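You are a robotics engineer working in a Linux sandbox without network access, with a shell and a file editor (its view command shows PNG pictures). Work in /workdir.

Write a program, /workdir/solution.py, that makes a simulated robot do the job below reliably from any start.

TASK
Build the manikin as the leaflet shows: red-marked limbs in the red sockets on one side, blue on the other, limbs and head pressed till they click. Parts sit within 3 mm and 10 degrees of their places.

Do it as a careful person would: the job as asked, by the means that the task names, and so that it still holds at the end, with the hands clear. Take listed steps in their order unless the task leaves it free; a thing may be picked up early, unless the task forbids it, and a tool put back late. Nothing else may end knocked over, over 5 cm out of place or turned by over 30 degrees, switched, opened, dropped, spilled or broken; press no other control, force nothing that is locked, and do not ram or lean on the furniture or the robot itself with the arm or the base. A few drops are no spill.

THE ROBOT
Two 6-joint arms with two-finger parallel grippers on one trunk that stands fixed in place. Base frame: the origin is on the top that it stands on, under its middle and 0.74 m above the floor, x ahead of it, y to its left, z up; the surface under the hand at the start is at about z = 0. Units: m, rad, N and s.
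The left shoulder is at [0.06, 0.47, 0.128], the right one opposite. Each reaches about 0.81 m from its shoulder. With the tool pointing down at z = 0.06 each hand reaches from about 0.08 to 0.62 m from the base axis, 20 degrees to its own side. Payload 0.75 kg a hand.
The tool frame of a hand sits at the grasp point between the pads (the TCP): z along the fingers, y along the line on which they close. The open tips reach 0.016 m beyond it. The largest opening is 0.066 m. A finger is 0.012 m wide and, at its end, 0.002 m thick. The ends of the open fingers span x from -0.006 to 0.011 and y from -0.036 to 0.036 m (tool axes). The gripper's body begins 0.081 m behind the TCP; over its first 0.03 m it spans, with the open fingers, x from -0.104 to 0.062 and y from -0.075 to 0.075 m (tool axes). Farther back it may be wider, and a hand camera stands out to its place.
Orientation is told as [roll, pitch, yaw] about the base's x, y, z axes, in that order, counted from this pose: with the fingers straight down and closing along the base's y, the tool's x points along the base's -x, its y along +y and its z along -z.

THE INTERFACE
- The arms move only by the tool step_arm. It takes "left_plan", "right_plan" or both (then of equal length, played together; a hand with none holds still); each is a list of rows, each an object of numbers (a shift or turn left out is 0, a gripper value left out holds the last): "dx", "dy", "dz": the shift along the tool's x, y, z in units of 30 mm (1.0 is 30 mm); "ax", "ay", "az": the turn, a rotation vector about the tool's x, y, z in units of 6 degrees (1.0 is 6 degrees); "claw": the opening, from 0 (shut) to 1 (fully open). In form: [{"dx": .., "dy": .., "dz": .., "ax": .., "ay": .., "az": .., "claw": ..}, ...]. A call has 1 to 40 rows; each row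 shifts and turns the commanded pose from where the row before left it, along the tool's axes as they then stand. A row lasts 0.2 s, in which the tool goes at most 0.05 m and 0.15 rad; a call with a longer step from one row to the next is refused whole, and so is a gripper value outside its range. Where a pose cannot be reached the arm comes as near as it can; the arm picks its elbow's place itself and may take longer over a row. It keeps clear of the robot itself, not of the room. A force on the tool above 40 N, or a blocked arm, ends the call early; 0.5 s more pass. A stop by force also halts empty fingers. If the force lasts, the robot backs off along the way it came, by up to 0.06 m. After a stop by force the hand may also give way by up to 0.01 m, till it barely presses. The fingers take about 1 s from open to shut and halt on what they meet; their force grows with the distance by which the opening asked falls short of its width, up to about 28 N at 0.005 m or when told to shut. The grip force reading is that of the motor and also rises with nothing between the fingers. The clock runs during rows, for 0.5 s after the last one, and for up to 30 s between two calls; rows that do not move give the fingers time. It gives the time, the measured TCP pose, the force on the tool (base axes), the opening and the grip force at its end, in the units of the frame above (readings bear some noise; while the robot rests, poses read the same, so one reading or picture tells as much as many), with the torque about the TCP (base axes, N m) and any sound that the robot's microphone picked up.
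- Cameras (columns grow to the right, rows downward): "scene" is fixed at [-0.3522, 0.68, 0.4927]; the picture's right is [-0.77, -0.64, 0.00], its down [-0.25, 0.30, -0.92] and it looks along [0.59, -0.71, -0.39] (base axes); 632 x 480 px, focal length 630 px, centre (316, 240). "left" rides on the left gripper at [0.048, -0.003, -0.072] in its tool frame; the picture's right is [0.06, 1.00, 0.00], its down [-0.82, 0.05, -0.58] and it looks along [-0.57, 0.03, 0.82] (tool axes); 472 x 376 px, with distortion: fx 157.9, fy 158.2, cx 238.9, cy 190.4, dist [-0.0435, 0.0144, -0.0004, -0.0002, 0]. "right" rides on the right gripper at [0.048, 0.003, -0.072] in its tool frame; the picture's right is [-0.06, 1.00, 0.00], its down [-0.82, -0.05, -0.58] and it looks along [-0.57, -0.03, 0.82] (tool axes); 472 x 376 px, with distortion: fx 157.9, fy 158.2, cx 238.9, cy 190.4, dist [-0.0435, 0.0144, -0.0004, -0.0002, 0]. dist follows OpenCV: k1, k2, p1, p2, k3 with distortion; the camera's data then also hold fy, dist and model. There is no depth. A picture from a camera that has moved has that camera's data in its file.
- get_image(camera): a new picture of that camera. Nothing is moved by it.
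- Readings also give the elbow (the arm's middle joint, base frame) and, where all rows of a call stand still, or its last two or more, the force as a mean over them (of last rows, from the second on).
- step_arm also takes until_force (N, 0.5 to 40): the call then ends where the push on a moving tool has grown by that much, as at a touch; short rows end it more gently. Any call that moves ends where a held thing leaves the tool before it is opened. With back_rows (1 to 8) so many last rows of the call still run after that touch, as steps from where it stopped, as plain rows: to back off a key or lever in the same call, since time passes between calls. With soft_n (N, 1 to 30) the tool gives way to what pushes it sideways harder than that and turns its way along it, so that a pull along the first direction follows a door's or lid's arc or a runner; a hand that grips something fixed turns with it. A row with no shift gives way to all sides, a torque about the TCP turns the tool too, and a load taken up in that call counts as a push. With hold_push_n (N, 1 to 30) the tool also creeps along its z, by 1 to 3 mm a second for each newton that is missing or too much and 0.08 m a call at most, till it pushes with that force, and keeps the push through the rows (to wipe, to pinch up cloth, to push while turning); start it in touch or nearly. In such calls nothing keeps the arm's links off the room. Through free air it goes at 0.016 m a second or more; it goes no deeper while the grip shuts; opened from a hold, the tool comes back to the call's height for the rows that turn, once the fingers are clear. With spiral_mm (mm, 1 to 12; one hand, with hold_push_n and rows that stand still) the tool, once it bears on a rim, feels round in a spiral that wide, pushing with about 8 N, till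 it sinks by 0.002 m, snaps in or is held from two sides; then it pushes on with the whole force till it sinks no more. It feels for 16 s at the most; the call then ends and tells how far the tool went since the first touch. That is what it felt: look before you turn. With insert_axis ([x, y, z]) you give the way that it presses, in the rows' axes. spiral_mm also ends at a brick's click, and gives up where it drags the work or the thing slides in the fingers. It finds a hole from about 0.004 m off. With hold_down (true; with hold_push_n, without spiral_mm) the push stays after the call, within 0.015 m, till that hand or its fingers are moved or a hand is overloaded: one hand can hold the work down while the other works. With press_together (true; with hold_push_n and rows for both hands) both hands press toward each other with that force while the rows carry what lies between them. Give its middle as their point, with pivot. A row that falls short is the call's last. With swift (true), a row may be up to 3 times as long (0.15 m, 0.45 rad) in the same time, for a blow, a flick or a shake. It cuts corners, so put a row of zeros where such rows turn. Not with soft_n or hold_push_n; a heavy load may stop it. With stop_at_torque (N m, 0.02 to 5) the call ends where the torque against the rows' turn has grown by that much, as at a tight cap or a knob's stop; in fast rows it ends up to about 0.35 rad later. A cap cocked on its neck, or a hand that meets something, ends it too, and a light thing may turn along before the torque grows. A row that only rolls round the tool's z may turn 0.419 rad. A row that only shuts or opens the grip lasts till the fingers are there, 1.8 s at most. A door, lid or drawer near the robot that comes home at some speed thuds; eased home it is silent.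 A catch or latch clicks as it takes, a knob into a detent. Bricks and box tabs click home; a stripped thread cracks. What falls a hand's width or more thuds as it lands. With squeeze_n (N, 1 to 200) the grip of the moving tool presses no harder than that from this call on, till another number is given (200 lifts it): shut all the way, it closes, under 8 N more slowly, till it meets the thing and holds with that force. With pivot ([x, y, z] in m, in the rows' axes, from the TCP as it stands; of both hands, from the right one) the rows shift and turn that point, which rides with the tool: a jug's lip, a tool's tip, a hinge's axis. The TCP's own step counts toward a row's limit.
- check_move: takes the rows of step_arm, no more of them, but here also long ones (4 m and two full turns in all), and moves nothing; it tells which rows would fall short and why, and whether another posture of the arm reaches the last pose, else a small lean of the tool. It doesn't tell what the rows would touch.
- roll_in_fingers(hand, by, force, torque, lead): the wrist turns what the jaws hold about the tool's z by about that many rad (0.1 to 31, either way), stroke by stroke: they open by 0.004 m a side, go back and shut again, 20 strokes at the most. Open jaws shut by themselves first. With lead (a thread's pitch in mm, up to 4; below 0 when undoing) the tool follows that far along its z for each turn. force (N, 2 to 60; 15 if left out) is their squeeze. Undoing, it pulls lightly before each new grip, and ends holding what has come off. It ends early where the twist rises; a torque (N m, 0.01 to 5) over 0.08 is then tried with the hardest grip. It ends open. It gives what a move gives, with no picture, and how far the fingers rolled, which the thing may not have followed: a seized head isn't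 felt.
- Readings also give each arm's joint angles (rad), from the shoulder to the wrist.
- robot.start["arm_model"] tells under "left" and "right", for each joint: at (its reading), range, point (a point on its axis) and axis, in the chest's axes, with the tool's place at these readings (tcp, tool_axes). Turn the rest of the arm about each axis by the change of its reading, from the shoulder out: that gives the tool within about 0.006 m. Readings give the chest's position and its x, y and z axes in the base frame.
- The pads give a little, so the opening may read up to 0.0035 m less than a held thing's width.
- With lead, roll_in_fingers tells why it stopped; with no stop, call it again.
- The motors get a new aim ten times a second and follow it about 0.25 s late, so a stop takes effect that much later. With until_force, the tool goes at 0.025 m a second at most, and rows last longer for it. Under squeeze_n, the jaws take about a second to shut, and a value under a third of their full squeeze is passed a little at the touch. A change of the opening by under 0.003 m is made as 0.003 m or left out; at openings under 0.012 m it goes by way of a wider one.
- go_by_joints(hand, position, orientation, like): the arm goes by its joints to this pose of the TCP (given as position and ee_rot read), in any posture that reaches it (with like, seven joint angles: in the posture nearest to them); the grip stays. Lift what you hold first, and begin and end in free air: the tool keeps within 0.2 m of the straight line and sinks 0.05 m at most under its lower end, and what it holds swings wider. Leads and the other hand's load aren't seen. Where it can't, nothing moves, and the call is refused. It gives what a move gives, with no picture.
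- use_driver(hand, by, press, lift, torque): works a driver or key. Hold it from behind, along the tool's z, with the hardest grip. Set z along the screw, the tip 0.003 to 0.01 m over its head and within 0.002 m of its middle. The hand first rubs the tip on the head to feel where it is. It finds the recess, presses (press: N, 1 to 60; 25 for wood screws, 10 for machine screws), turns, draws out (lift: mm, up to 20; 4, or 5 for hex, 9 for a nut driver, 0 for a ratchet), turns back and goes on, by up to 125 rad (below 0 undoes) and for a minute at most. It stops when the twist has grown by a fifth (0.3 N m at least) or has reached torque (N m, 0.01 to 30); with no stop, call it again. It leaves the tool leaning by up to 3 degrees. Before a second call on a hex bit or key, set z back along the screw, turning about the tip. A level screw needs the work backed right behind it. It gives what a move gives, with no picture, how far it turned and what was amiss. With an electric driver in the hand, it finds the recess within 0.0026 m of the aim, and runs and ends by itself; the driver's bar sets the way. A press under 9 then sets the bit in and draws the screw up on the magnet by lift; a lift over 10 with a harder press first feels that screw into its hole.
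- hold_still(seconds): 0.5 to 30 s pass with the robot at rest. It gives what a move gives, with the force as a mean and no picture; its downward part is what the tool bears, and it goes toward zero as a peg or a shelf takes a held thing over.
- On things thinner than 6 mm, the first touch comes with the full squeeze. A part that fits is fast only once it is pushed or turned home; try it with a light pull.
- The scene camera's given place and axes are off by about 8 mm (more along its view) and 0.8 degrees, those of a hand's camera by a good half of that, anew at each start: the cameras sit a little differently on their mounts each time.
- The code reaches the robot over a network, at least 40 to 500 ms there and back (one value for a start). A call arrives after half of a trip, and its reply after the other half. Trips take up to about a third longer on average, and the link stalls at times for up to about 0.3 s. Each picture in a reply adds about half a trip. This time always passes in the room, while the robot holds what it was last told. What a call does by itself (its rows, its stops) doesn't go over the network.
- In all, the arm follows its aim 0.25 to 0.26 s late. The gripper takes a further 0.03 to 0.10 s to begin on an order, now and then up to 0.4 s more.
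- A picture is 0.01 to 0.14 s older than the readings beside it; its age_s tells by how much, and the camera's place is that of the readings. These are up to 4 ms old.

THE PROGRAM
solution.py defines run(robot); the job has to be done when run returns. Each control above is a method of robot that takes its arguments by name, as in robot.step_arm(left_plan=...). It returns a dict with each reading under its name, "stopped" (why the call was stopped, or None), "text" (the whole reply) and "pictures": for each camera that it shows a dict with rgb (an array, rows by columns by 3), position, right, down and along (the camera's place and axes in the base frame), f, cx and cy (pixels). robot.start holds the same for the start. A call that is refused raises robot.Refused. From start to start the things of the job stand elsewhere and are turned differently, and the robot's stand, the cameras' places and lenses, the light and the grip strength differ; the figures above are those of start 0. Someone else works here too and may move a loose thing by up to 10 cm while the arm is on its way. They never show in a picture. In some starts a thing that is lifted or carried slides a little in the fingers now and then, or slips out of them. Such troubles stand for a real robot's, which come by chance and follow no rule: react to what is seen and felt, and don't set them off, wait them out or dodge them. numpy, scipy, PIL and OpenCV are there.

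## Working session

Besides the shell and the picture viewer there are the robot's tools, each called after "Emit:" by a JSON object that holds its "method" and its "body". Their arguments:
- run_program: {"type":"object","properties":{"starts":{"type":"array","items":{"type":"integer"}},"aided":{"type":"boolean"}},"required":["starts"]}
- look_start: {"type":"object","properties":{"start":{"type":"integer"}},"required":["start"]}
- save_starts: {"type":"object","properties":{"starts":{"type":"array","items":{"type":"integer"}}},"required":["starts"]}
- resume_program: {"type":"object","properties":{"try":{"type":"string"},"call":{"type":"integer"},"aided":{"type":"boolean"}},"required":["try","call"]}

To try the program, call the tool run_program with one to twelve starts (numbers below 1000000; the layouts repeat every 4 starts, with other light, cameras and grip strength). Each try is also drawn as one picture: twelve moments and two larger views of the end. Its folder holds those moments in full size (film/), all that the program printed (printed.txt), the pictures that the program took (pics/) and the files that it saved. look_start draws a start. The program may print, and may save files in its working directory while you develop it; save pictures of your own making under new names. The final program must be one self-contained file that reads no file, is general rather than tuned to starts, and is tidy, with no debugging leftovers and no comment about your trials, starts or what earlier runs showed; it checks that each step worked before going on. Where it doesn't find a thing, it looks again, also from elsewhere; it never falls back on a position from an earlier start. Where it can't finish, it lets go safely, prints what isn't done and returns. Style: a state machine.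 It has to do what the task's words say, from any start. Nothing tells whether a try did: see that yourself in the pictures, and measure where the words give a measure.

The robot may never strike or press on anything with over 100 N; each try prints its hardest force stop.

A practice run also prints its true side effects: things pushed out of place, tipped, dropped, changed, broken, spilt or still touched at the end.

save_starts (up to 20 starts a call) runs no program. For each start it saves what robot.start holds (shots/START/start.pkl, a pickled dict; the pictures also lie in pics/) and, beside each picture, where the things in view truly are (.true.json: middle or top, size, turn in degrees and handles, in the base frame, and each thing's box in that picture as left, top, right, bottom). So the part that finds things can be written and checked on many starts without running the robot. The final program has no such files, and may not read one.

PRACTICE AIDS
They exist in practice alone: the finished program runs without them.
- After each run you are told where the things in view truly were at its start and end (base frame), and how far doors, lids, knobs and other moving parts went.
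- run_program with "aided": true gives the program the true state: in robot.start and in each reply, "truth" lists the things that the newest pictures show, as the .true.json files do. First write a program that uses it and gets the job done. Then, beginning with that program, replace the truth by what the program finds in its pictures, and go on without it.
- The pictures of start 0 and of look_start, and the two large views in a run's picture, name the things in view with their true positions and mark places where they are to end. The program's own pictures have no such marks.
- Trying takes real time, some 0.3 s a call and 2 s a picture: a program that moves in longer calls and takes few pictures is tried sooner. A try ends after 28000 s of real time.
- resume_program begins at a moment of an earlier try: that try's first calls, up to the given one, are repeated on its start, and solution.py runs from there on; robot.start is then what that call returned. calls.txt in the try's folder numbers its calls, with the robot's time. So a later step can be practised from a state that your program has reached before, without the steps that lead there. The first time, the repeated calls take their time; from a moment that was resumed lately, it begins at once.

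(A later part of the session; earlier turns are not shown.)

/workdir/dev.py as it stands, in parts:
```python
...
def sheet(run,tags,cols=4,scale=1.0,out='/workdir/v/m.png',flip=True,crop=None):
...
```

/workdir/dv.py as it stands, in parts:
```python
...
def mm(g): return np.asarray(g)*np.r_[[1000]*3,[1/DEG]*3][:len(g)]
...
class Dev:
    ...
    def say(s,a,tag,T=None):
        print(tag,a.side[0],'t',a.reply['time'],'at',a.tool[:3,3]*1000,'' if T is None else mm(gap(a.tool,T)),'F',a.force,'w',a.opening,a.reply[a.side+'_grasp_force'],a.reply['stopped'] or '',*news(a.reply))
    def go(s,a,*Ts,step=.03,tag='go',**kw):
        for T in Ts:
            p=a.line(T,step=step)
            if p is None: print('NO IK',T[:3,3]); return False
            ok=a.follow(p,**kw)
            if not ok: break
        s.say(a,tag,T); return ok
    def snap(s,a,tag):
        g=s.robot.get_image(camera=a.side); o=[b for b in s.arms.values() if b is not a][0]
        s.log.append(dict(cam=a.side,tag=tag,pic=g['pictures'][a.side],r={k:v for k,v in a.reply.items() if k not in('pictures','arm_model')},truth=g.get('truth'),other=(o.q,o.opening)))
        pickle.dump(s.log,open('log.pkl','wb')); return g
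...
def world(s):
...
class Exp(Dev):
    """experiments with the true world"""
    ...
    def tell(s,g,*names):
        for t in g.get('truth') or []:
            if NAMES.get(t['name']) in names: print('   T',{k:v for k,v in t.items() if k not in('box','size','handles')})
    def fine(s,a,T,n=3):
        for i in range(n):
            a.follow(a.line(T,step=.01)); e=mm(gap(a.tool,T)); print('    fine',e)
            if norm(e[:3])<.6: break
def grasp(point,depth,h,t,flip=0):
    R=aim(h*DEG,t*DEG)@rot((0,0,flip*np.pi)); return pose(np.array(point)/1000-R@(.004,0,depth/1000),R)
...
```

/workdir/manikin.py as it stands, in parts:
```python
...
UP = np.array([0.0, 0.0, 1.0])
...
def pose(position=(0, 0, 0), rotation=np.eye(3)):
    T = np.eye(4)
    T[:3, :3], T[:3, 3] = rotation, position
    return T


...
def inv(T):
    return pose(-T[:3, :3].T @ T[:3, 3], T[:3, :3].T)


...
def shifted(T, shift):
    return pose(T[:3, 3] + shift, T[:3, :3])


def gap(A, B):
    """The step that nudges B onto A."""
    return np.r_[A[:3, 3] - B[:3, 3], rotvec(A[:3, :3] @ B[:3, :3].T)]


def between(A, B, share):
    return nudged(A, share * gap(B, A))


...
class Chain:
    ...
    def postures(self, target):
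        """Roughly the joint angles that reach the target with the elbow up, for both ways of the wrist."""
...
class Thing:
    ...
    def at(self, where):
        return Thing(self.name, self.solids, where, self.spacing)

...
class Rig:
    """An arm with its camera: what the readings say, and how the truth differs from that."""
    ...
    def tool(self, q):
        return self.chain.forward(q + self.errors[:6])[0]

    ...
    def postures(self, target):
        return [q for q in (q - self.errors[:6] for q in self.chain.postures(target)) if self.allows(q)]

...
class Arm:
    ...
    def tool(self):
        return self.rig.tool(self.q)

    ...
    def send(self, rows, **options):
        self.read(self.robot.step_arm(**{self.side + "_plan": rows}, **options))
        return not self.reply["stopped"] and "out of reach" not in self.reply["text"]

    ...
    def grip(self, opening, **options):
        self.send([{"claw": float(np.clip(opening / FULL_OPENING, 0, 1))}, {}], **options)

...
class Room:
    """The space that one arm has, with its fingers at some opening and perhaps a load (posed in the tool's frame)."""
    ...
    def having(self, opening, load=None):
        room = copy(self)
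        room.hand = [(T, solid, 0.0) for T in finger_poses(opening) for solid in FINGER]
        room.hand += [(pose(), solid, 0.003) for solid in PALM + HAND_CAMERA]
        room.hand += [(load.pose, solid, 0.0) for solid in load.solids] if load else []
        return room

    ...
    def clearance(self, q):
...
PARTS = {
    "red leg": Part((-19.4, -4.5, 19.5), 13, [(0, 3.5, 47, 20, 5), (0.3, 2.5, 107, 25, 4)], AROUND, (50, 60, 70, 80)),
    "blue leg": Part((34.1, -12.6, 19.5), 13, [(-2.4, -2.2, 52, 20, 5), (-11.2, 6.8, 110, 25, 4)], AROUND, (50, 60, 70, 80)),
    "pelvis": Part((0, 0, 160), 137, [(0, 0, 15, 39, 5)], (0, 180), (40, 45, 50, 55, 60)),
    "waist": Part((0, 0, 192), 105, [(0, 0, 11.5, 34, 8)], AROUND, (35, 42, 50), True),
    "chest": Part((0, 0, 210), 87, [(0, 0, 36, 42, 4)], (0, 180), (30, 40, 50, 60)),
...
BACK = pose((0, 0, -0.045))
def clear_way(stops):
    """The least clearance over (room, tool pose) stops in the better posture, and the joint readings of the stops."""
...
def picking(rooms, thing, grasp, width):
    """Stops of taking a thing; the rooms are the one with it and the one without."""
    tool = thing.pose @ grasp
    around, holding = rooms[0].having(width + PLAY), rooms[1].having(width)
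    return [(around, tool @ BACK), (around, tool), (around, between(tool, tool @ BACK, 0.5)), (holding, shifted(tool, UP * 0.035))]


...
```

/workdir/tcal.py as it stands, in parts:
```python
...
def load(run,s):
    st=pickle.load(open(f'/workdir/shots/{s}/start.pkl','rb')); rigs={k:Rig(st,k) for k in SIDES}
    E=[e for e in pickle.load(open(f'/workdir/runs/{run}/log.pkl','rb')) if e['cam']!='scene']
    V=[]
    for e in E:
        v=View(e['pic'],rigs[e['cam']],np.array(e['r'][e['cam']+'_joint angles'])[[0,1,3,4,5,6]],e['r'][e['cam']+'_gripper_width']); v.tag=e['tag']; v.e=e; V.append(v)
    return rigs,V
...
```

View /workdir/v/m.png

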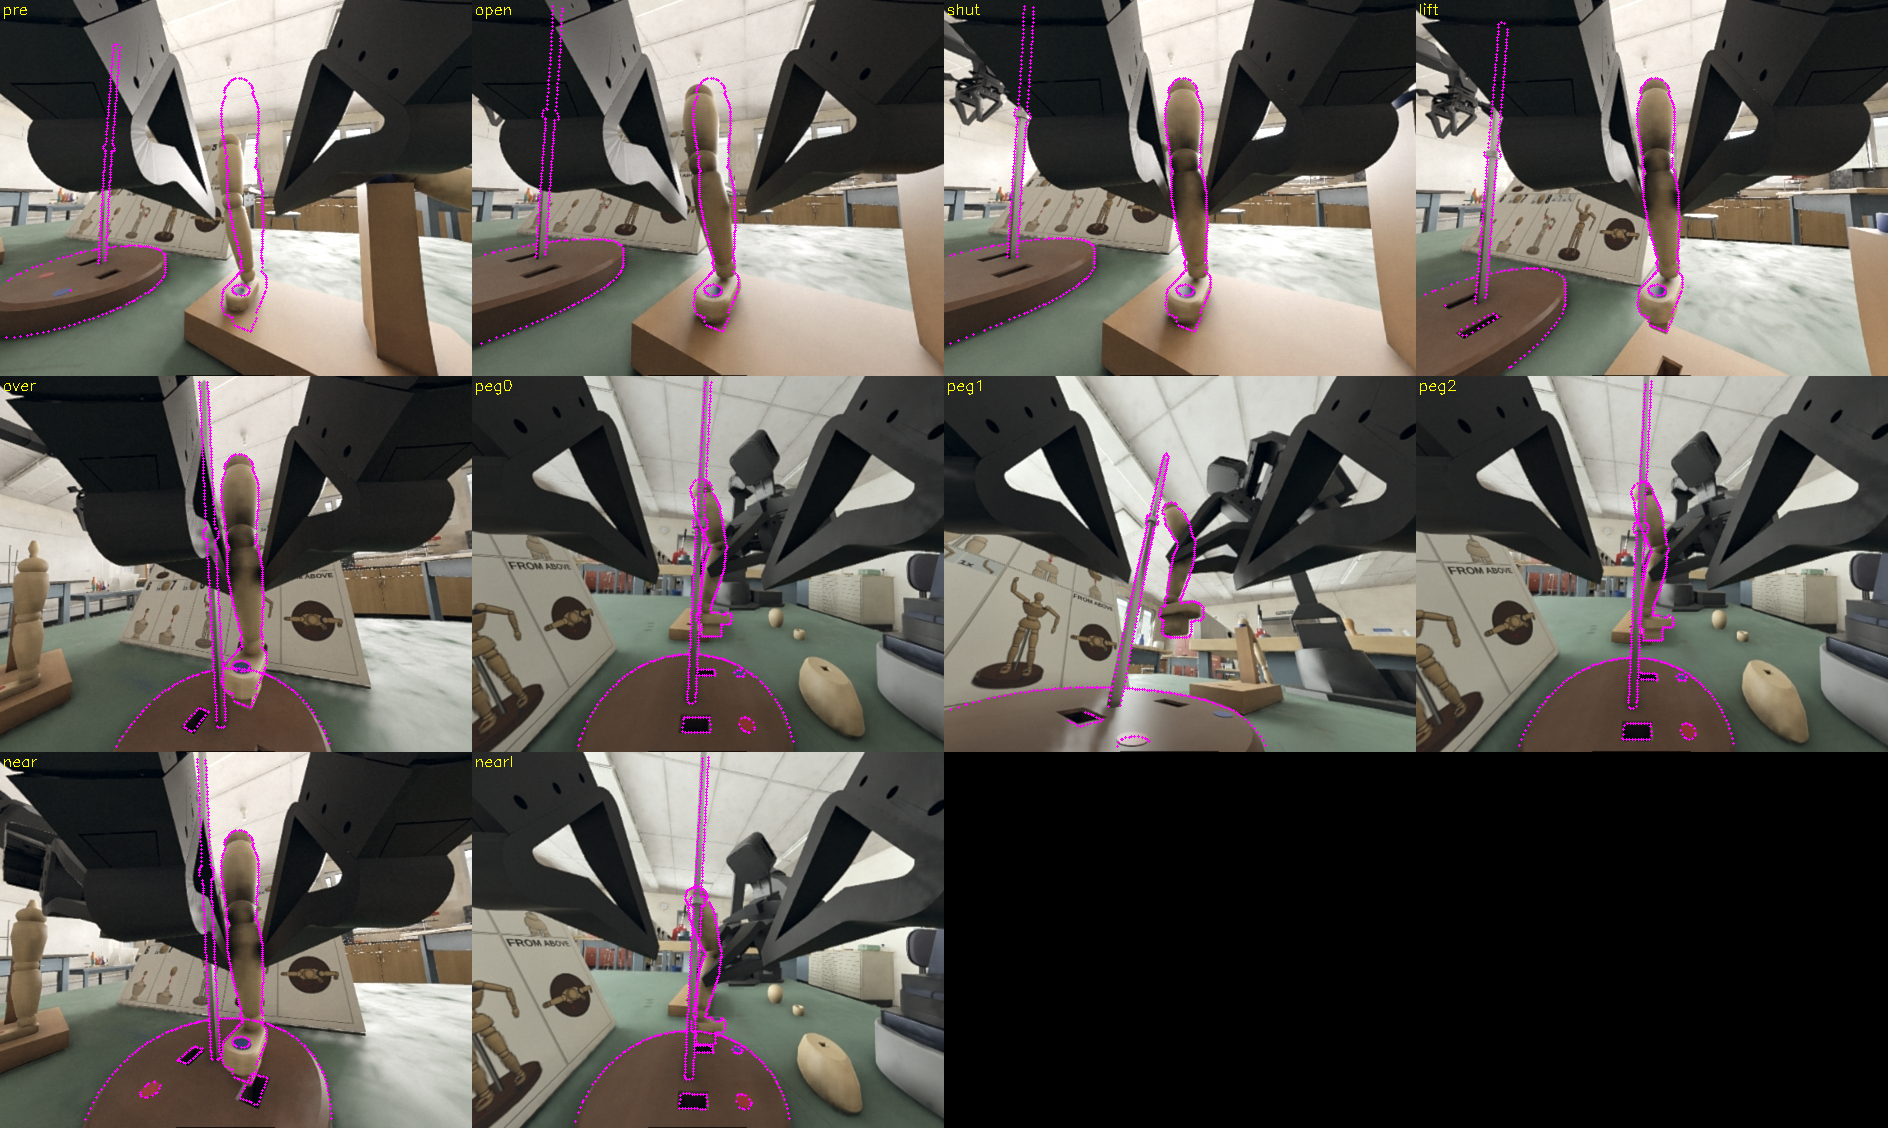

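```bash
cd /workdir && cat > solution.py <<'E'
import sys; sys.path.insert(0,'/workdir')
from dv import *
def run(robot):
    d=Exp(robot,2); l,r,W=d.l,d.r,d.W
    H=pickle.load(open('/workdir/shape2.pkl','rb'))[1]['blue leg@9']
    place=W['stand'].pose@PARTS['blue leg'].place; T=place@inv(H)
    def st(tag): print('   part off',mm(gap(inv(W['stand'].pose)@r.tool@H,PARTS['blue leg'].place))); d.tell(d.snap(r,tag),'blue leg','stand')
    d.go(r,shifted(T,UP*.02),step=.005); d.fine(r,shifted(T,UP*.016),3); st('above'); d.snap(l,'abovel')
    down=list(-r.tool[2,:3])
    r.send([{}]*3,hold_push_n=20,spiral_mm=4,insert_axis=down); d.say(r,'spiral'); print(r.reply['text']); st('in'); d.snap(l,'inl')
    r.send([{}]*10,hold_push_n=28,insert_axis=down); d.say(r,'push'); st('in2'); d.snap(l,'in2l')
    r.grip(.036); d.say(r,'open'); st('open')
    d.go(r,r.tool@BACK,step=.01); st('back'); d.snap(l,'backl')
E
```

```text
(no output)
```

Emit:
{"method": "resume_program", "body": {"try": "009_start2", "call": 33, "aided": true}}

```text
start 2: the program ran to its end; ended at 92 s after 17 calls; force stops 0; side effects: none; picture: runs/011_start2/film.png
truly, at the start (base frame, m): manikin stand middle [0.24, -0.018, 0.149], turned -97.0 degrees; manikin pelvis middle [0.111, -0.026, 0.016], turned -107.0 degrees; manikin waist ball middle [0.105, 0.062, 0.009], turned -103.0 degrees; manikin chest middle [0.016, 0.186, 0.029], turned -102.0 degrees; manikin neck middle [0.025, -0.164, 0.008], turned -94.0 degrees; straight manikin leg middle [0.206, 0.203, 0.084], turned -107.0 degrees; bent manikin leg middle [0.232, -0.179, 0.084], turned -103.0 degrees; raised manikin arm middle [0.242, 0.313, 0.15], turned -107.0 degrees; hanging manikin arm middle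 [0.197, -0.297, 0.07], turned -103.0 degrees; manikin head middle [0.032, -0.23, 0.02], turned -91.0 degrees; limb holder middle [0.222, 0.245, 0.053], turned -107.0 degrees; limb holder middle [0.218, -0.235, 0.053], turned -103.0 degrees; leaflet middle [0.443, 0.067, 0.133], turned -92.0 degrees
truly, at the end (base frame, m): manikin stand middle [0.24, -0.017, 0.149], turned -97.0 degrees; manikin pelvis middle [0.111, -0.026, 0.016], turned -107.0 degrees; manikin waist ball middle [0.105, 0.062, 0.009], turned -103.0 degrees; manikin chest middle [0.016, 0.186, 0.029], turned -102.0 degrees; manikin neck middle [0.025, -0.164, 0.008], turned -94.0 degrees; straight manikin leg middle [0.206, 0.203, 0.084], turned -107.0 degrees; bent manikin leg middle [0.226, -0.041, 0.084], turned -96.0 degrees; raised manikin arm middle [0.242, 0.313, 0.15], turned -107.0 degrees; hanging manikin arm middle [0.197, -0.298, 0.07], turned -103.0 degrees; manikin head middle [0.032, -0.23, 0.02], turned -91.0 degrees; limb holder middle [0.218, -0.235, 0.053], turned -103.0 degrees; leaflet middle [0.443, 0.067, 0.133], turned -92.0 degrees; limb holder middle [0.222, 0.245, 0.053], turned -107.0 degrees
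```

```bash
cd /workdir && cut -c1-420 runs/011_start2/out.txt; python3 -c "
import dev; dev.sheet('011_start2',None,4)"
```

```text
go r t 74.4 at [218.5508 -45.769   99.6236] [-2.0418 -0.0903  2.5458  0.6615 -0.0387  0.157 ] F [ 1.1 -7.8  1.1] w 0.0177 31.4 
    fine [-1.9445  0.7848  1.7039  0.2592  0.2497  0.2964]
    fine [ 2.3537 -0.5805 -0.7886 -0.3694 -0.4044 -0.2873]
    fine [ 1.3227 -0.301  -2.2906 -0.2578  0.1511 -0.2601]
   part off [ 0.4357  1.2132 13.7181 -0.1209 -0.2732 -0.2601]
   T {'name': 'manikin stand', 'centre': [0.24, -0.018, 0.149], 'yaw': -97.0, 'tilt': 0, 'foot_top_z': [0.0, 0.297]}
   T {'name': 'bent manikin leg', 'centre': [0.227, -0.043, 0.098], 'yaw': -97.0, 'tilt': 1, 'foot_top_z': [0.021, 0.174]}
spiral r t 83.8 at [224.3337 -45.0468  71.2018]  F [ 0.5 -1.2 -1.3] w 0.0162 31.3 stopped in row 3 (right hand): it sank and bears again, or is held from two sides; the commanded pose is now the measured one the right tool went since the first touch: [0.0014, -0.0016, -0.0169] heard: snap stopped in row 3 (right hand): it sank and bears again, or is held from two sides; the commanded pose is now the measured one
time: 83.8
left_position: [0.2278, 0.0243, 0.1275]
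left_ee_rot: [-0.079, -1.019, -1.674]
left_ft_force: [-2.0, 2.6, 1.3]
left_mean force: [-0.62, 0.14, 1.15]
left_moment: [-0.01, -0.06, 0.1]
left_gripper_width: 0.0661
left_grasp_force: 0.1
left_joint angles: [0.946, 0.157, 0.0, 2.07, -1.669, -0.677, 1.23]
left_elbow: [0.1218, 0.384, 0.4152]
right_position: [0.2203, -0.0375, 0.0783]
right_ee_rot: [-0.206, -1.07, 0.545]
right_ft_force: [0.5, -1.2, -1.3]
right_mean force: [-1.79, -4.17, 9.41]
right_moment: [0.09, 0.03, 0.15]
right_gripper_width: 0.0162
right_grasp_force: 31.3
right_joint angles: [1.59, 0.38, 0.0, 1.977, -1.393, 1.033, 2.122]
right_elbow: [0.057, -0.3041, 0.3848]
right joints allow a turn about the tool's z of: [0.873, -5.061]
the right tool went since the first touch: [0.0014, -0.0016, -0.0169]
chest position: [-0.0, -0.0, 0.1279]
chest axes: [[1.0, 0.0, 0.0], [0.0, 1.0, 0.0], [0.0, 0.0, 1.0]]
heard: snap
stopped in row 3 (right hand): it sank and bears again, or is held from two sides; the commanded pose is now the measured one
   part off [-2.5623  4.8152 -5.8648  1.1944  1.5507 -0.8402]
   T {'name': 'manikin stand', 'centre': [0.24, -0.018, 0.149], 'yaw': -97.0, 'tilt': 0, 'foot_top_z': [0.0, 0.297]}
   T {'name': 'bent manikin leg', 'centre': [0.227, -0.042, 0.084], 'yaw': -96.0, 'tilt': 0, 'foot_top_z': [0.008, 0.161]}
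push r t 86.8 at [232.342  -43.4285  55.3075]  F [ -3.2 -11.2  20.2] w 0.0125 31.4 
   part off [ -6.1312  14.9646 -21.5666   3.57     2.663   -1.3901]
   T {'name': 'manikin stand', 'centre': [0.24, -0.017, 0.149], 'yaw': -97.0, 'tilt': 0, 'foot_top_z': [0.0, 0.297]}
   T {'name': 'bent manikin leg', 'centre': [0.227, -0.041, 0.084], 'yaw': -96.0, 'tilt': 0, 'foot_top_z': [0.008, 0.161]}
open r t 88.6 at [228.5876 -43.4589  38.8938]  F [ 0.1 -2.5  3.2] w 0.0354 0.0 
   part off [ -4.7994   9.1689 -38.1554   1.51     1.7496  -1.171 ]
   T {'name': 'manikin stand', 'centre': [0.24, -0.017, 0.149], 'yaw': -97.0, 'tilt': 0, 'foot_top_z': [0.0, 0.297]}
   T {'name': 'bent manikin leg', 'centre': [0.226, -0.041, 0.084], 'yaw': -96.0, 'tilt': 0, 'foot_top_z': [0.008, 0.161]}
go r t 91.2 at [189.5216 -57.2697  52.7853] [-1.269  -3.4379 -8.2171 -1.2005  0.043   0.2116] F [ 0.1  7.8 -6.4] w 0.0354 0.0 
   part off [ 14.5321 -27.9826 -24.2207   1.612    0.5558  -0.9421]
   T {'name': 'manikin stand', 'centre': [0.24, -0.017, 0.149], 'yaw': -97.0, 'tilt': 0, 'foot_top_z': [0.0, 0.297]}
   T {'name': 'bent manikin leg', 'centre': [0.226, -0.041, 0.084], 'yaw': -96.0, 'tilt': 0, 'foot_top_z': [0.008, 0.161]}
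```

View /workdir/v/m.png

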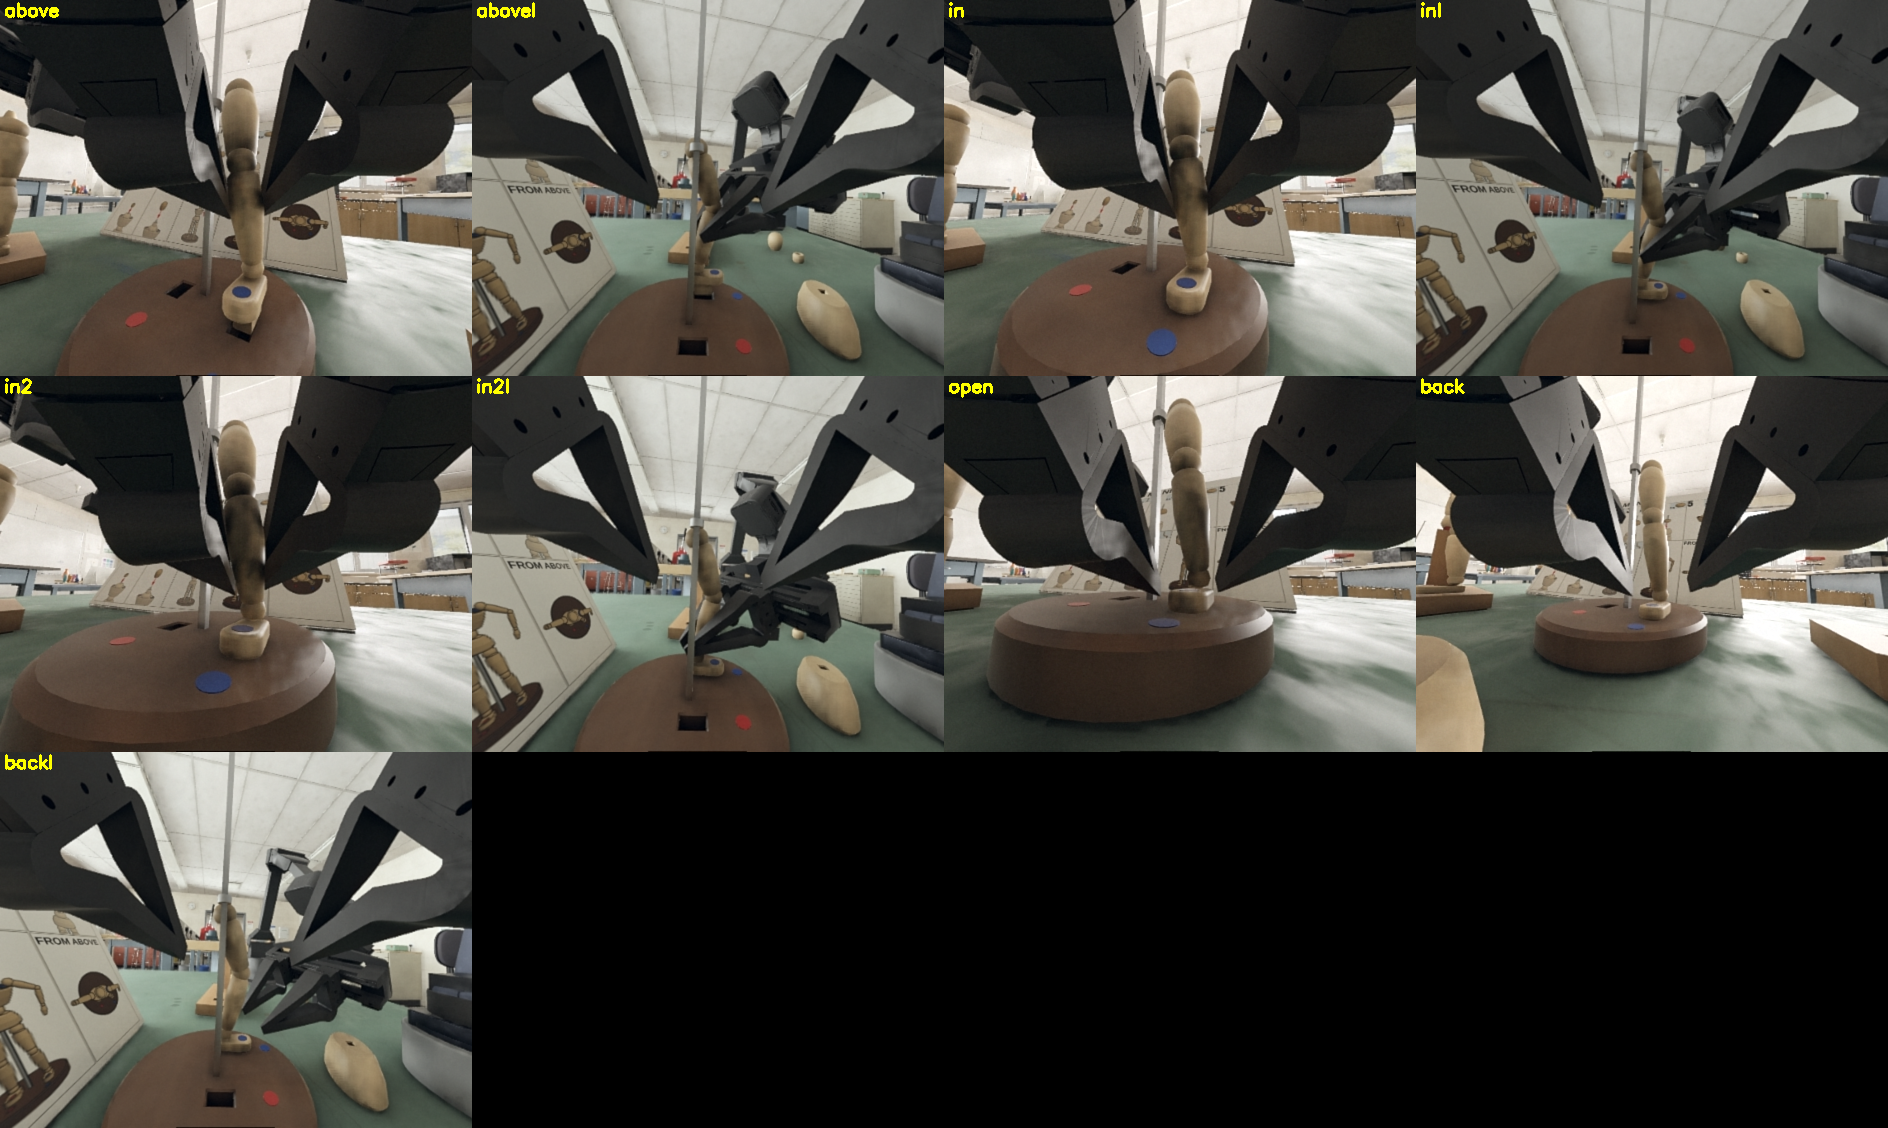

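```bash
cd /workdir
export OMP_NUM_THREADS=1; cat > gp.py <<'E'
from dv import *
def placing2(rooms, place, rise, grasp, width,play):
    tool = place @ grasp
    around, holding = rooms[0].having(width + play), rooms[1].having(width)
    return ([(around, between(tool, tool @ BACK, share)) for share in (1, 0.5, 0)]+[(holding, shifted(tool, UP * height)) for height in np.linspace(0.005,rise + 0.015, int(rise / 0.03) + 2)])
def scan(name,side,holds,H,T,flips=(0,),play=.008):
  Ws=[]
  for s in range(4):
    st=pickle.load(open(f'shots/{s}/start.pkl','rb')); W=world(s); rig=Rig(st,side)
    for n,p in PARTS.items():
        if n==name: break
        W[n]=W[n].at(W['stand'].pose@p.place)
    part=PARTS[name]; others=[t for n,t in W.items() if n!=name]; place=W['stand'].pose@part.place
    bare=Room(rig,others); Ws.append((W[name],place,(Room(rig,others+[W[name]]),bare),(Room(rig,others+[W[name].at(place)]),bare)))
  for *pt,w,dep in holds:
   for f in flips:
    for t in T:
      row=[]
      for h in H:
        G=grasp(pt,dep,h,t,f); o=[]
        for th,place,r1,r2 in Ws:
            o.append((clear_way(picking(r1,th,G,w/1000))[0],clear_way(placing2(r2,place,part.rise,G,w/1000,play))[0]))
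        o=np.array(o)*1000
        if (o.min(1)>0).sum()>=1: row.append('h%d:'%h+','.join('%d/%d'%(max(a,-1),max(b,-1)) if min(a,b)>0 else '-' for a,b in o))
      if row: print(name,side,'z%d f%d t%d'%(pt[2],f,t),' '.join(row),flush=True)
if __name__=='__main__': exec(sys.argv[1])
E
(time python3 gp.py "scan('red leg','left',[(0,5.4,24,15,8),(0,3.7,53,20,8),(.7,3.5,128,22,8)],range(-90,181,15),(45,60,75,90))") > /tmp/o1 2>&1 &
(time python3 gp.py "scan('red arm','left',[(-2,-.8,10.5,19,9)],(-30,-15,0,15,30),(45,60,70,80,90,100),(0,1)); scan('blue arm','right',[(8.5,-1.7,10.5,19,9)],(150,165,180,195,210),(15,30,45,60,75,90));  [scan('chest',s,[(0,0,38,42,6)],(0,180),(-30,-15,0,15,30,45,60,75)) for s in SIDES];  [scan('pelvis',s,[(0,0,15,39,6)],(0,180),(25,30,35,40,45,50,55,60),(0,1)) for s in SIDES]; scan('blue leg','right',[(-.8,4,25,15,8)],range(60,271,15),(45,60))") > /tmp/o2 2>&1; wait; cat /tmp/o1 /tmp/o2
```

```text
red leg left z24 f0 t75 h60:-,4/0,-,4/0
red leg left z53 f0 t90 h-45:-,0/2,-,-
red leg left z128 f0 t60 h45:8/0,8/0,-,8/0
red leg left z128 f0 t75 h45:8/0,8/0,-,8/0

real	0m11.491s
user	0m11.233s
sys	0m0.071s
red arm left z10 f0 t70 h0:2/1,1/1,1/1,-
red arm left z10 f0 t80 h0:6/3,6/3,6/3,-
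red arm left z10 f0 t90 h-15:3/0,3/0,3/0,3/0 h0:6/3,6/3,6/3,-
red arm left z10 f0 t100 h-15:5/1,5/1,5/1,- h0:-,6/3,6/2,-
blue arm right z10 f0 t15 h150:-,-,4/1,4/1 h165:-,-,5/3,5/3 h180:-,-,5/3,5/3 h195:-,-,4/3,4/3 h210:-,-,3/1,-
blue arm right z10 f0 t30 h150:4/2,4/2,4/2,4/2 h165:5/4,5/3,5/4,5/3 h180:5/3,5/3,5/3,5/3 h195:4/2,-,4/2,4/2 h210:3/1,-,3/1,3/1
blue arm right z10 f0 t45 h150:-,3/1,3/1,3/1 h165:5/3,5/3,5/3,5/3 h180:5/2,-,5/2,5/2 h195:4/1,4/1,4/1,4/1 h210:2/1,-,2/1,2/1
blue arm right z10 f0 t60 h150:-,3/1,-,3/1 h165:5/2,5/2,-,- h180:5/1,-,-,5/1 h195:4/1,4/1,-,4/1 h210:1/1,1/1,1/1,1/1
blue arm right z10 f0 t75 h150:-,3/0,-,- h165:-,5/2,-,- h180:5/2,5/2,-,- h195:3/2,3/2,-,3/2 h210:2/1,2/1,2/1,2/1
blue arm right z10 f0 t90 h165:-,5/1,-,- h180:5/3,1/3,-,- h195:4/3,4/3,-,-
chest left z38 f0 t-30 h180:8/4,8/4,-,-
chest left z38 f0 t-15 h180:8/5,-,-,-
chest left z38 f0 t15 h0:8/4,-,-,-
chest left z38 f0 t30 h0:8/4,8/4,8/4,6/4
chest left z38 f0 t45 h0:-,8/4,-,-
chest left z38 f0 t60 h0:-,8/4,-,-
chest right z38 f0 t45 h180:8/4,-,-,-
chest right z38 f0 t60 h180:4/4,7/4,-,8/4
pelvis left z15 f0 t50 h0:-,-,2/4,-
pelvis left z15 f0 t55 h0:-,4/4,0/4,4/4
pelvis right z15 f0 t45 h180:3/0,3/0,-,3/0
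pelvis right z15 f0 t50 h180:4/4,3/4,4/4,-
pelvis right z15 f0 t55 h180:4/4,4/4,4/4,-
blue leg right z25 f0 t45 h60:-,-,5/1,5/1 h75:7/3,-,7/3,7/3 h90:6/2,6/2,6/2,6/2 h105:5/1,5/1,5/1,5/1 h240:3/3,-,3/3,3/4 h255:1/1,-,1/1,1/1
blue leg right z25 f0 t60 h60:-,-,7/3,7/3 h75:-,-,-,7/0 h90:-,7/3,-,- h105:-,6/2,6/2,- h240:6/3,-,-,6/3 h255:6/4,-,-,-

real	0m11.740s
user	0m11.488s
sys	0m0.090s
```

```bash
cd /workdir && export OMP_NUM_THREADS=1; cat > /tmp/a.py <<'E'
import sys; sys.path.insert(0,'/workdir')
from gp import *
name='red leg'
def why(rig,W,stops):
    out=[]
    for k in range(2):
      worst=(9,'')
      for room,T in stops:
        qs=rig.postures(T)
        if len(qs)<=k: worst=(-9,'ik'); break
        q=qs[k]
        if abs(q[4])<.25: worst=(-9,'q5'); break
        c=room.clearance(q)
        if c<worst[0]:
            best=min((min((r2:=copy(rm)).clearance(q) if not setattr(rm,'hand',room.hand) else 0,9),n) for n,rm in RM.items())
            worst=(c,best[1] if best[0]<c+1e-4 else 'self')
      out.append(worst)
    c,n=max(out); return '%d%s'%(max(c*1000,-9),n[:3]+n[4:5])
for s in (0,2):
  st=pickle.load(open(f'shots/{s}/start.pkl','rb')); W=world(s)
  for side in ('left',):
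    rig=Rig(st,side); RM={n:Room(rig,[t]) for n,t in W.items() if n!=name}; RM['aaa']=Room(rig,[W['head'].at(pose((5,5,5)))])
    part=PARTS[name]; others=[t for n,t in W.items() if n!=name]; place=W['stand'].pose@part.place
    bare=Room(rig,others); r1=(Room(rig,others+[W[name]]),bare); r2=(Room(rig,others+[W[name].at(place)]),bare)
    for *pt,w,dep in [(0,5.4,24,15,8),(0,3.7,53,20,9),(.7,3.5,128,22,9)]:
      for t in (45,60,75):
        print(s,side,pt[2],t,' '.join('h%d:%s/%s'%(h,why(rig,W,picking(r1,W[name],grasp(pt,dep,h,t),w/1000)),why(rig,W,placing2(r2,place,part.rise,grasp(pt,dep,h,t),w/1000,.008))) for h in range(-90,121,15)))
E
python3 /tmp/a.py
```

```text
0 left 24 45 h-90:1leal/-8stad h-75:6sel/-8stad h-60:-1reda/-6stad h-45:-9reda/-4stad h-30:-9reda/-1stad h-15:-9reda/0stad h0:-9reda/0stad h15:-9reda/-9q5 h30:-9q5/-9q5 h45:-9q5/-4stad h60:-7reda/-7stad h75:3sel/-8stad h90:3sel/-8stad h105:3sel/-9stad h120:0stad/-9stad
0 left 24 60 h-90:-9leal/-4leal h-75:-9leal/0stad h-60:-9leal/0stad h-45:-6redh/2stad h-30:-9reda/3sel h-15:-9reda/-9reda h0:-9reda/3sel h15:-9reda/3sel h30:-9redh/3stad h45:-9redh/1stad h60:1redh/0stad h75:8sel/0stad h90:8sel/-2stad h105:8sel/-8truk h120:-1stad/-4stad
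0 left 24 75 h-90:-9leal/-9leal h-75:-9leal/-9leal h-60:-9leal/-9leal h-45:-9leal/-7redh h-30:-9reda/-9redh h-15:-9reda/-9redh h0:-9reda/-9redh h15:-9reda/3sel h30:-9ik/3sel h45:-9aaa/1stad h60:4aaa/0chet h75:5aaa/0stad h90:5aaa/-1stad h105:5aaa/-9truk h120:-3stad/-9truk
0 left 53 45 h-90:9sel/-8stad h-75:9sel/-8stad h-60:9sel/-7stad h-45:-5reda/-4stad h-30:-7reda/-1stad h-15:-9reda/0stad h0:-9reda/0stad h15:-9reda/-9q5 h30:-9q5/-9q5 h45:-9q5/-3stad h60:7reda/-6stad h75:9sel/-8stad h90:9sel/-8stad h105:9sel/-9stad h120:0stad/-9stad
0 left 53 60 h-90:-9leal/-2stad h-75:-9leal/-1stad h-60:-9leal/0stad h-45:-6reda/1stad h-30:-9reda/4stad h-15:-9reda/-4reda h0:-9reda/4sel h15:-9reda/4sel h30:-9reda/4stad h45:-9reda/2stad h60:7reda/0stad h75:9sel/-1stad h90:9sel/-2stad h105:9sel/-2stad h120:-2stad/-3stad
0 left 53 75 h-90:-9ik/-9leal h-75:-9leal/-9leal h-60:-9leal/-9leal h-45:-5leal/2stad h-30:-9reda/-7reda h-15:-9reda/-9reda h0:-9reda/-7reda h15:-9reda/4sel h30:-9ik/4sel h45:-9aaa/3stad h60:9sel/0stad h75:9sel/-1stad h90:9sel/-2stad h105:9sel/-9truk h120:0stad/-9truk
0 left 128 45 h-90:7sel/-8stad h-75:7sel/-8stad h-60:7sel/-7stad h-45:7sel/-4stad h-30:7sel/-2stad h-15:7sel/0stad h0:-1reda/0stad h15:7sel/0stad h30:7sel/-1stad h45:7sel/-4stad h60:7sel/-6stad h75:7sel/-8stad h90:7sel/-8stad h105:7sel/-9stad h120:-1stad/-9stad
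0 left 128 60 h-90:-9ik/-2stad h-75:0leal/-2stad h-60:8sel/-1stad h-45:8sel/0stad h-30:-6reda/1stad h-15:-7reda/3stad h0:-9reda/3sel h15:-8reda/-9q5 h30:-9q5/-9q5 h45:8sel/0stad h60:8sel/0stad h75:8sel/-1stad h90:8sel/-2stad h105:8sel/-2stad h120:-1stad/-3stad
0 left 128 75 h-90:-9ik/-9ik h-75:-9leal/-2stad h-60:-9leal/-1stad h-45:9sel/0stad h-30:-9reda/1stad h-15:-9reda/-9reda h0:-9reda/0reda h15:-9reda/4sel h30:-9reda/2stad h45:8sel/0stad h60:9sel/0stad h75:8sel/-1stad h90:8sel/-2stad h105:8sel/-9truk h120:-1stad/-3truk
2 left 24 45 h-90:6sel/-9ik h-75:6sel/-8stad h-60:-2reda/-6stad h-45:-9reda/-3stad h-30:-9reda/-1stad h-15:-9reda/0stad h0:-9reda/0stad h15:-9reda/-9q5 h30:-9reda/-9q5 h45:-9q5/-4stad h60:-7reda/-7stad h75:3sel/-8stad h90:3sel/-7stad h105:3sel/-9stad h120:3sel/-9stad
2 left 24 60 h-90:-9leal/-9ik h-75:-9leal/-9leal h-60:-9leal/-9leal h-45:-6redh/-9leal h-30:-9reda/4leal h-15:-9reda/4sel h0:-9reda/3sel h15:-9reda/3sel h30:-9redh/3stad h45:-9redh/1stad h60:1redh/0stad h75:8sel/0stad h90:8sel/-3truk h105:8sel/-2stad h120:7sel/-4stad
2 left 24 75 h-90:-9ik/-9ik h-75:-9leal/-9ik h-60:-9leal/-9leal h-45:-9leal/-9leal h-30:-9reda/-9leal h-15:-9reda/4aaa h0:-9reda/-6reda h15:-9reda/-9redh h30:-9reda/3sel h45:-9ik/1stad h60:-9ik/0stad h75:5aaa/0wait h90:5aaa/-9truk h105:-4chet/-9truk h120:0chet/-9truk
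2 left 53 45 h-90:9sel/-9ik h-75:9sel/-8stad h-60:9sel/-7stad h-45:-5reda/-4stad h-30:-7reda/-1stad h-15:-9reda/0stad h0:-9reda/0stad h15:-9reda/0stad h30:-8reda/-9q5 h45:-9q5/-3stad h60:6reda/-6stad h75:9sel/-8stad h90:9sel/-7stad h105:9sel/-9stad h120:9sel/-9stad
2 left 53 60 h-90:-9leal/-9ik h-75:-9leal/-9leal h-60:-9leal/-9leal h-45:-6reda/-6leal h-30:-9reda/4stad h-15:-9reda/4sel h0:-9reda/4sel h15:-9reda/5sel h30:-9reda/-9q5 h45:-9q5/2stad h60:1aaa/0stad h75:9sel/-1stad h90:9sel/-2stad h105:9sel/-2stad h120:9sel/-3stad
2 left 53 75 h-90:-9ik/-9ik h-75:-9leal/-9ik h-60:-9leal/-9leal h-45:-9leal/-9leal h-30:-9reda/-9leal h-15:-9reda/4sel h0:-9reda/4reda h15:-9reda/0reda h30:-9reda/4sel h45:-9ik/3stad h60:-9ik/0stad h75:9sel/-1stad h90:9sel/-9truk h105:9sel/-9truk h120:9sel/-9truk
2 left 128 45 h-90:7sel/-9ik h-75:7sel/-9ik h-60:7sel/-7stad h-45:7sel/-5stad h-30:7sel/-2stad h-15:7sel/0stad h0:-1reda/0stad h15:7sel/0stad h30:7sel/-2stad h45:7sel/-4stad h60:7sel/-6stad h75:7sel/-8stad h90:7sel/-8stad h105:7sel/-9stad h120:7sel/-9stad
2 left 128 60 h-90:-9ik/-9ik h-75:8sel/-9ik h-60:8sel/-1stad h-45:8sel/0stad h-30:-6reda/2stad h-15:-7reda/4stad h0:-9reda/3sel h15:-8reda/4sel h30:-9reda/-9q5 h45:-9q5/0stad h60:8sel/0stad h75:8sel/-1stad h90:8sel/-2stad h105:8sel/-2stad h120:8sel/-3stad
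2 left 128 75 h-90:-9ik/-9ik h-75:-9ik/-9ik h-60:-9leal/-9leal h-45:8leal/-9leal h-30:-9reda/2stad h-15:-9reda/4stad h0:-9reda/4sel h15:-9reda/4sel h30:-9reda/3stad h45:-3aaa/0stad h60:-4aaa/0stad h75:8sel/-1stad h90:9sel/-9truk h105:8sel/-9truk h120:8sel/-3stad
```

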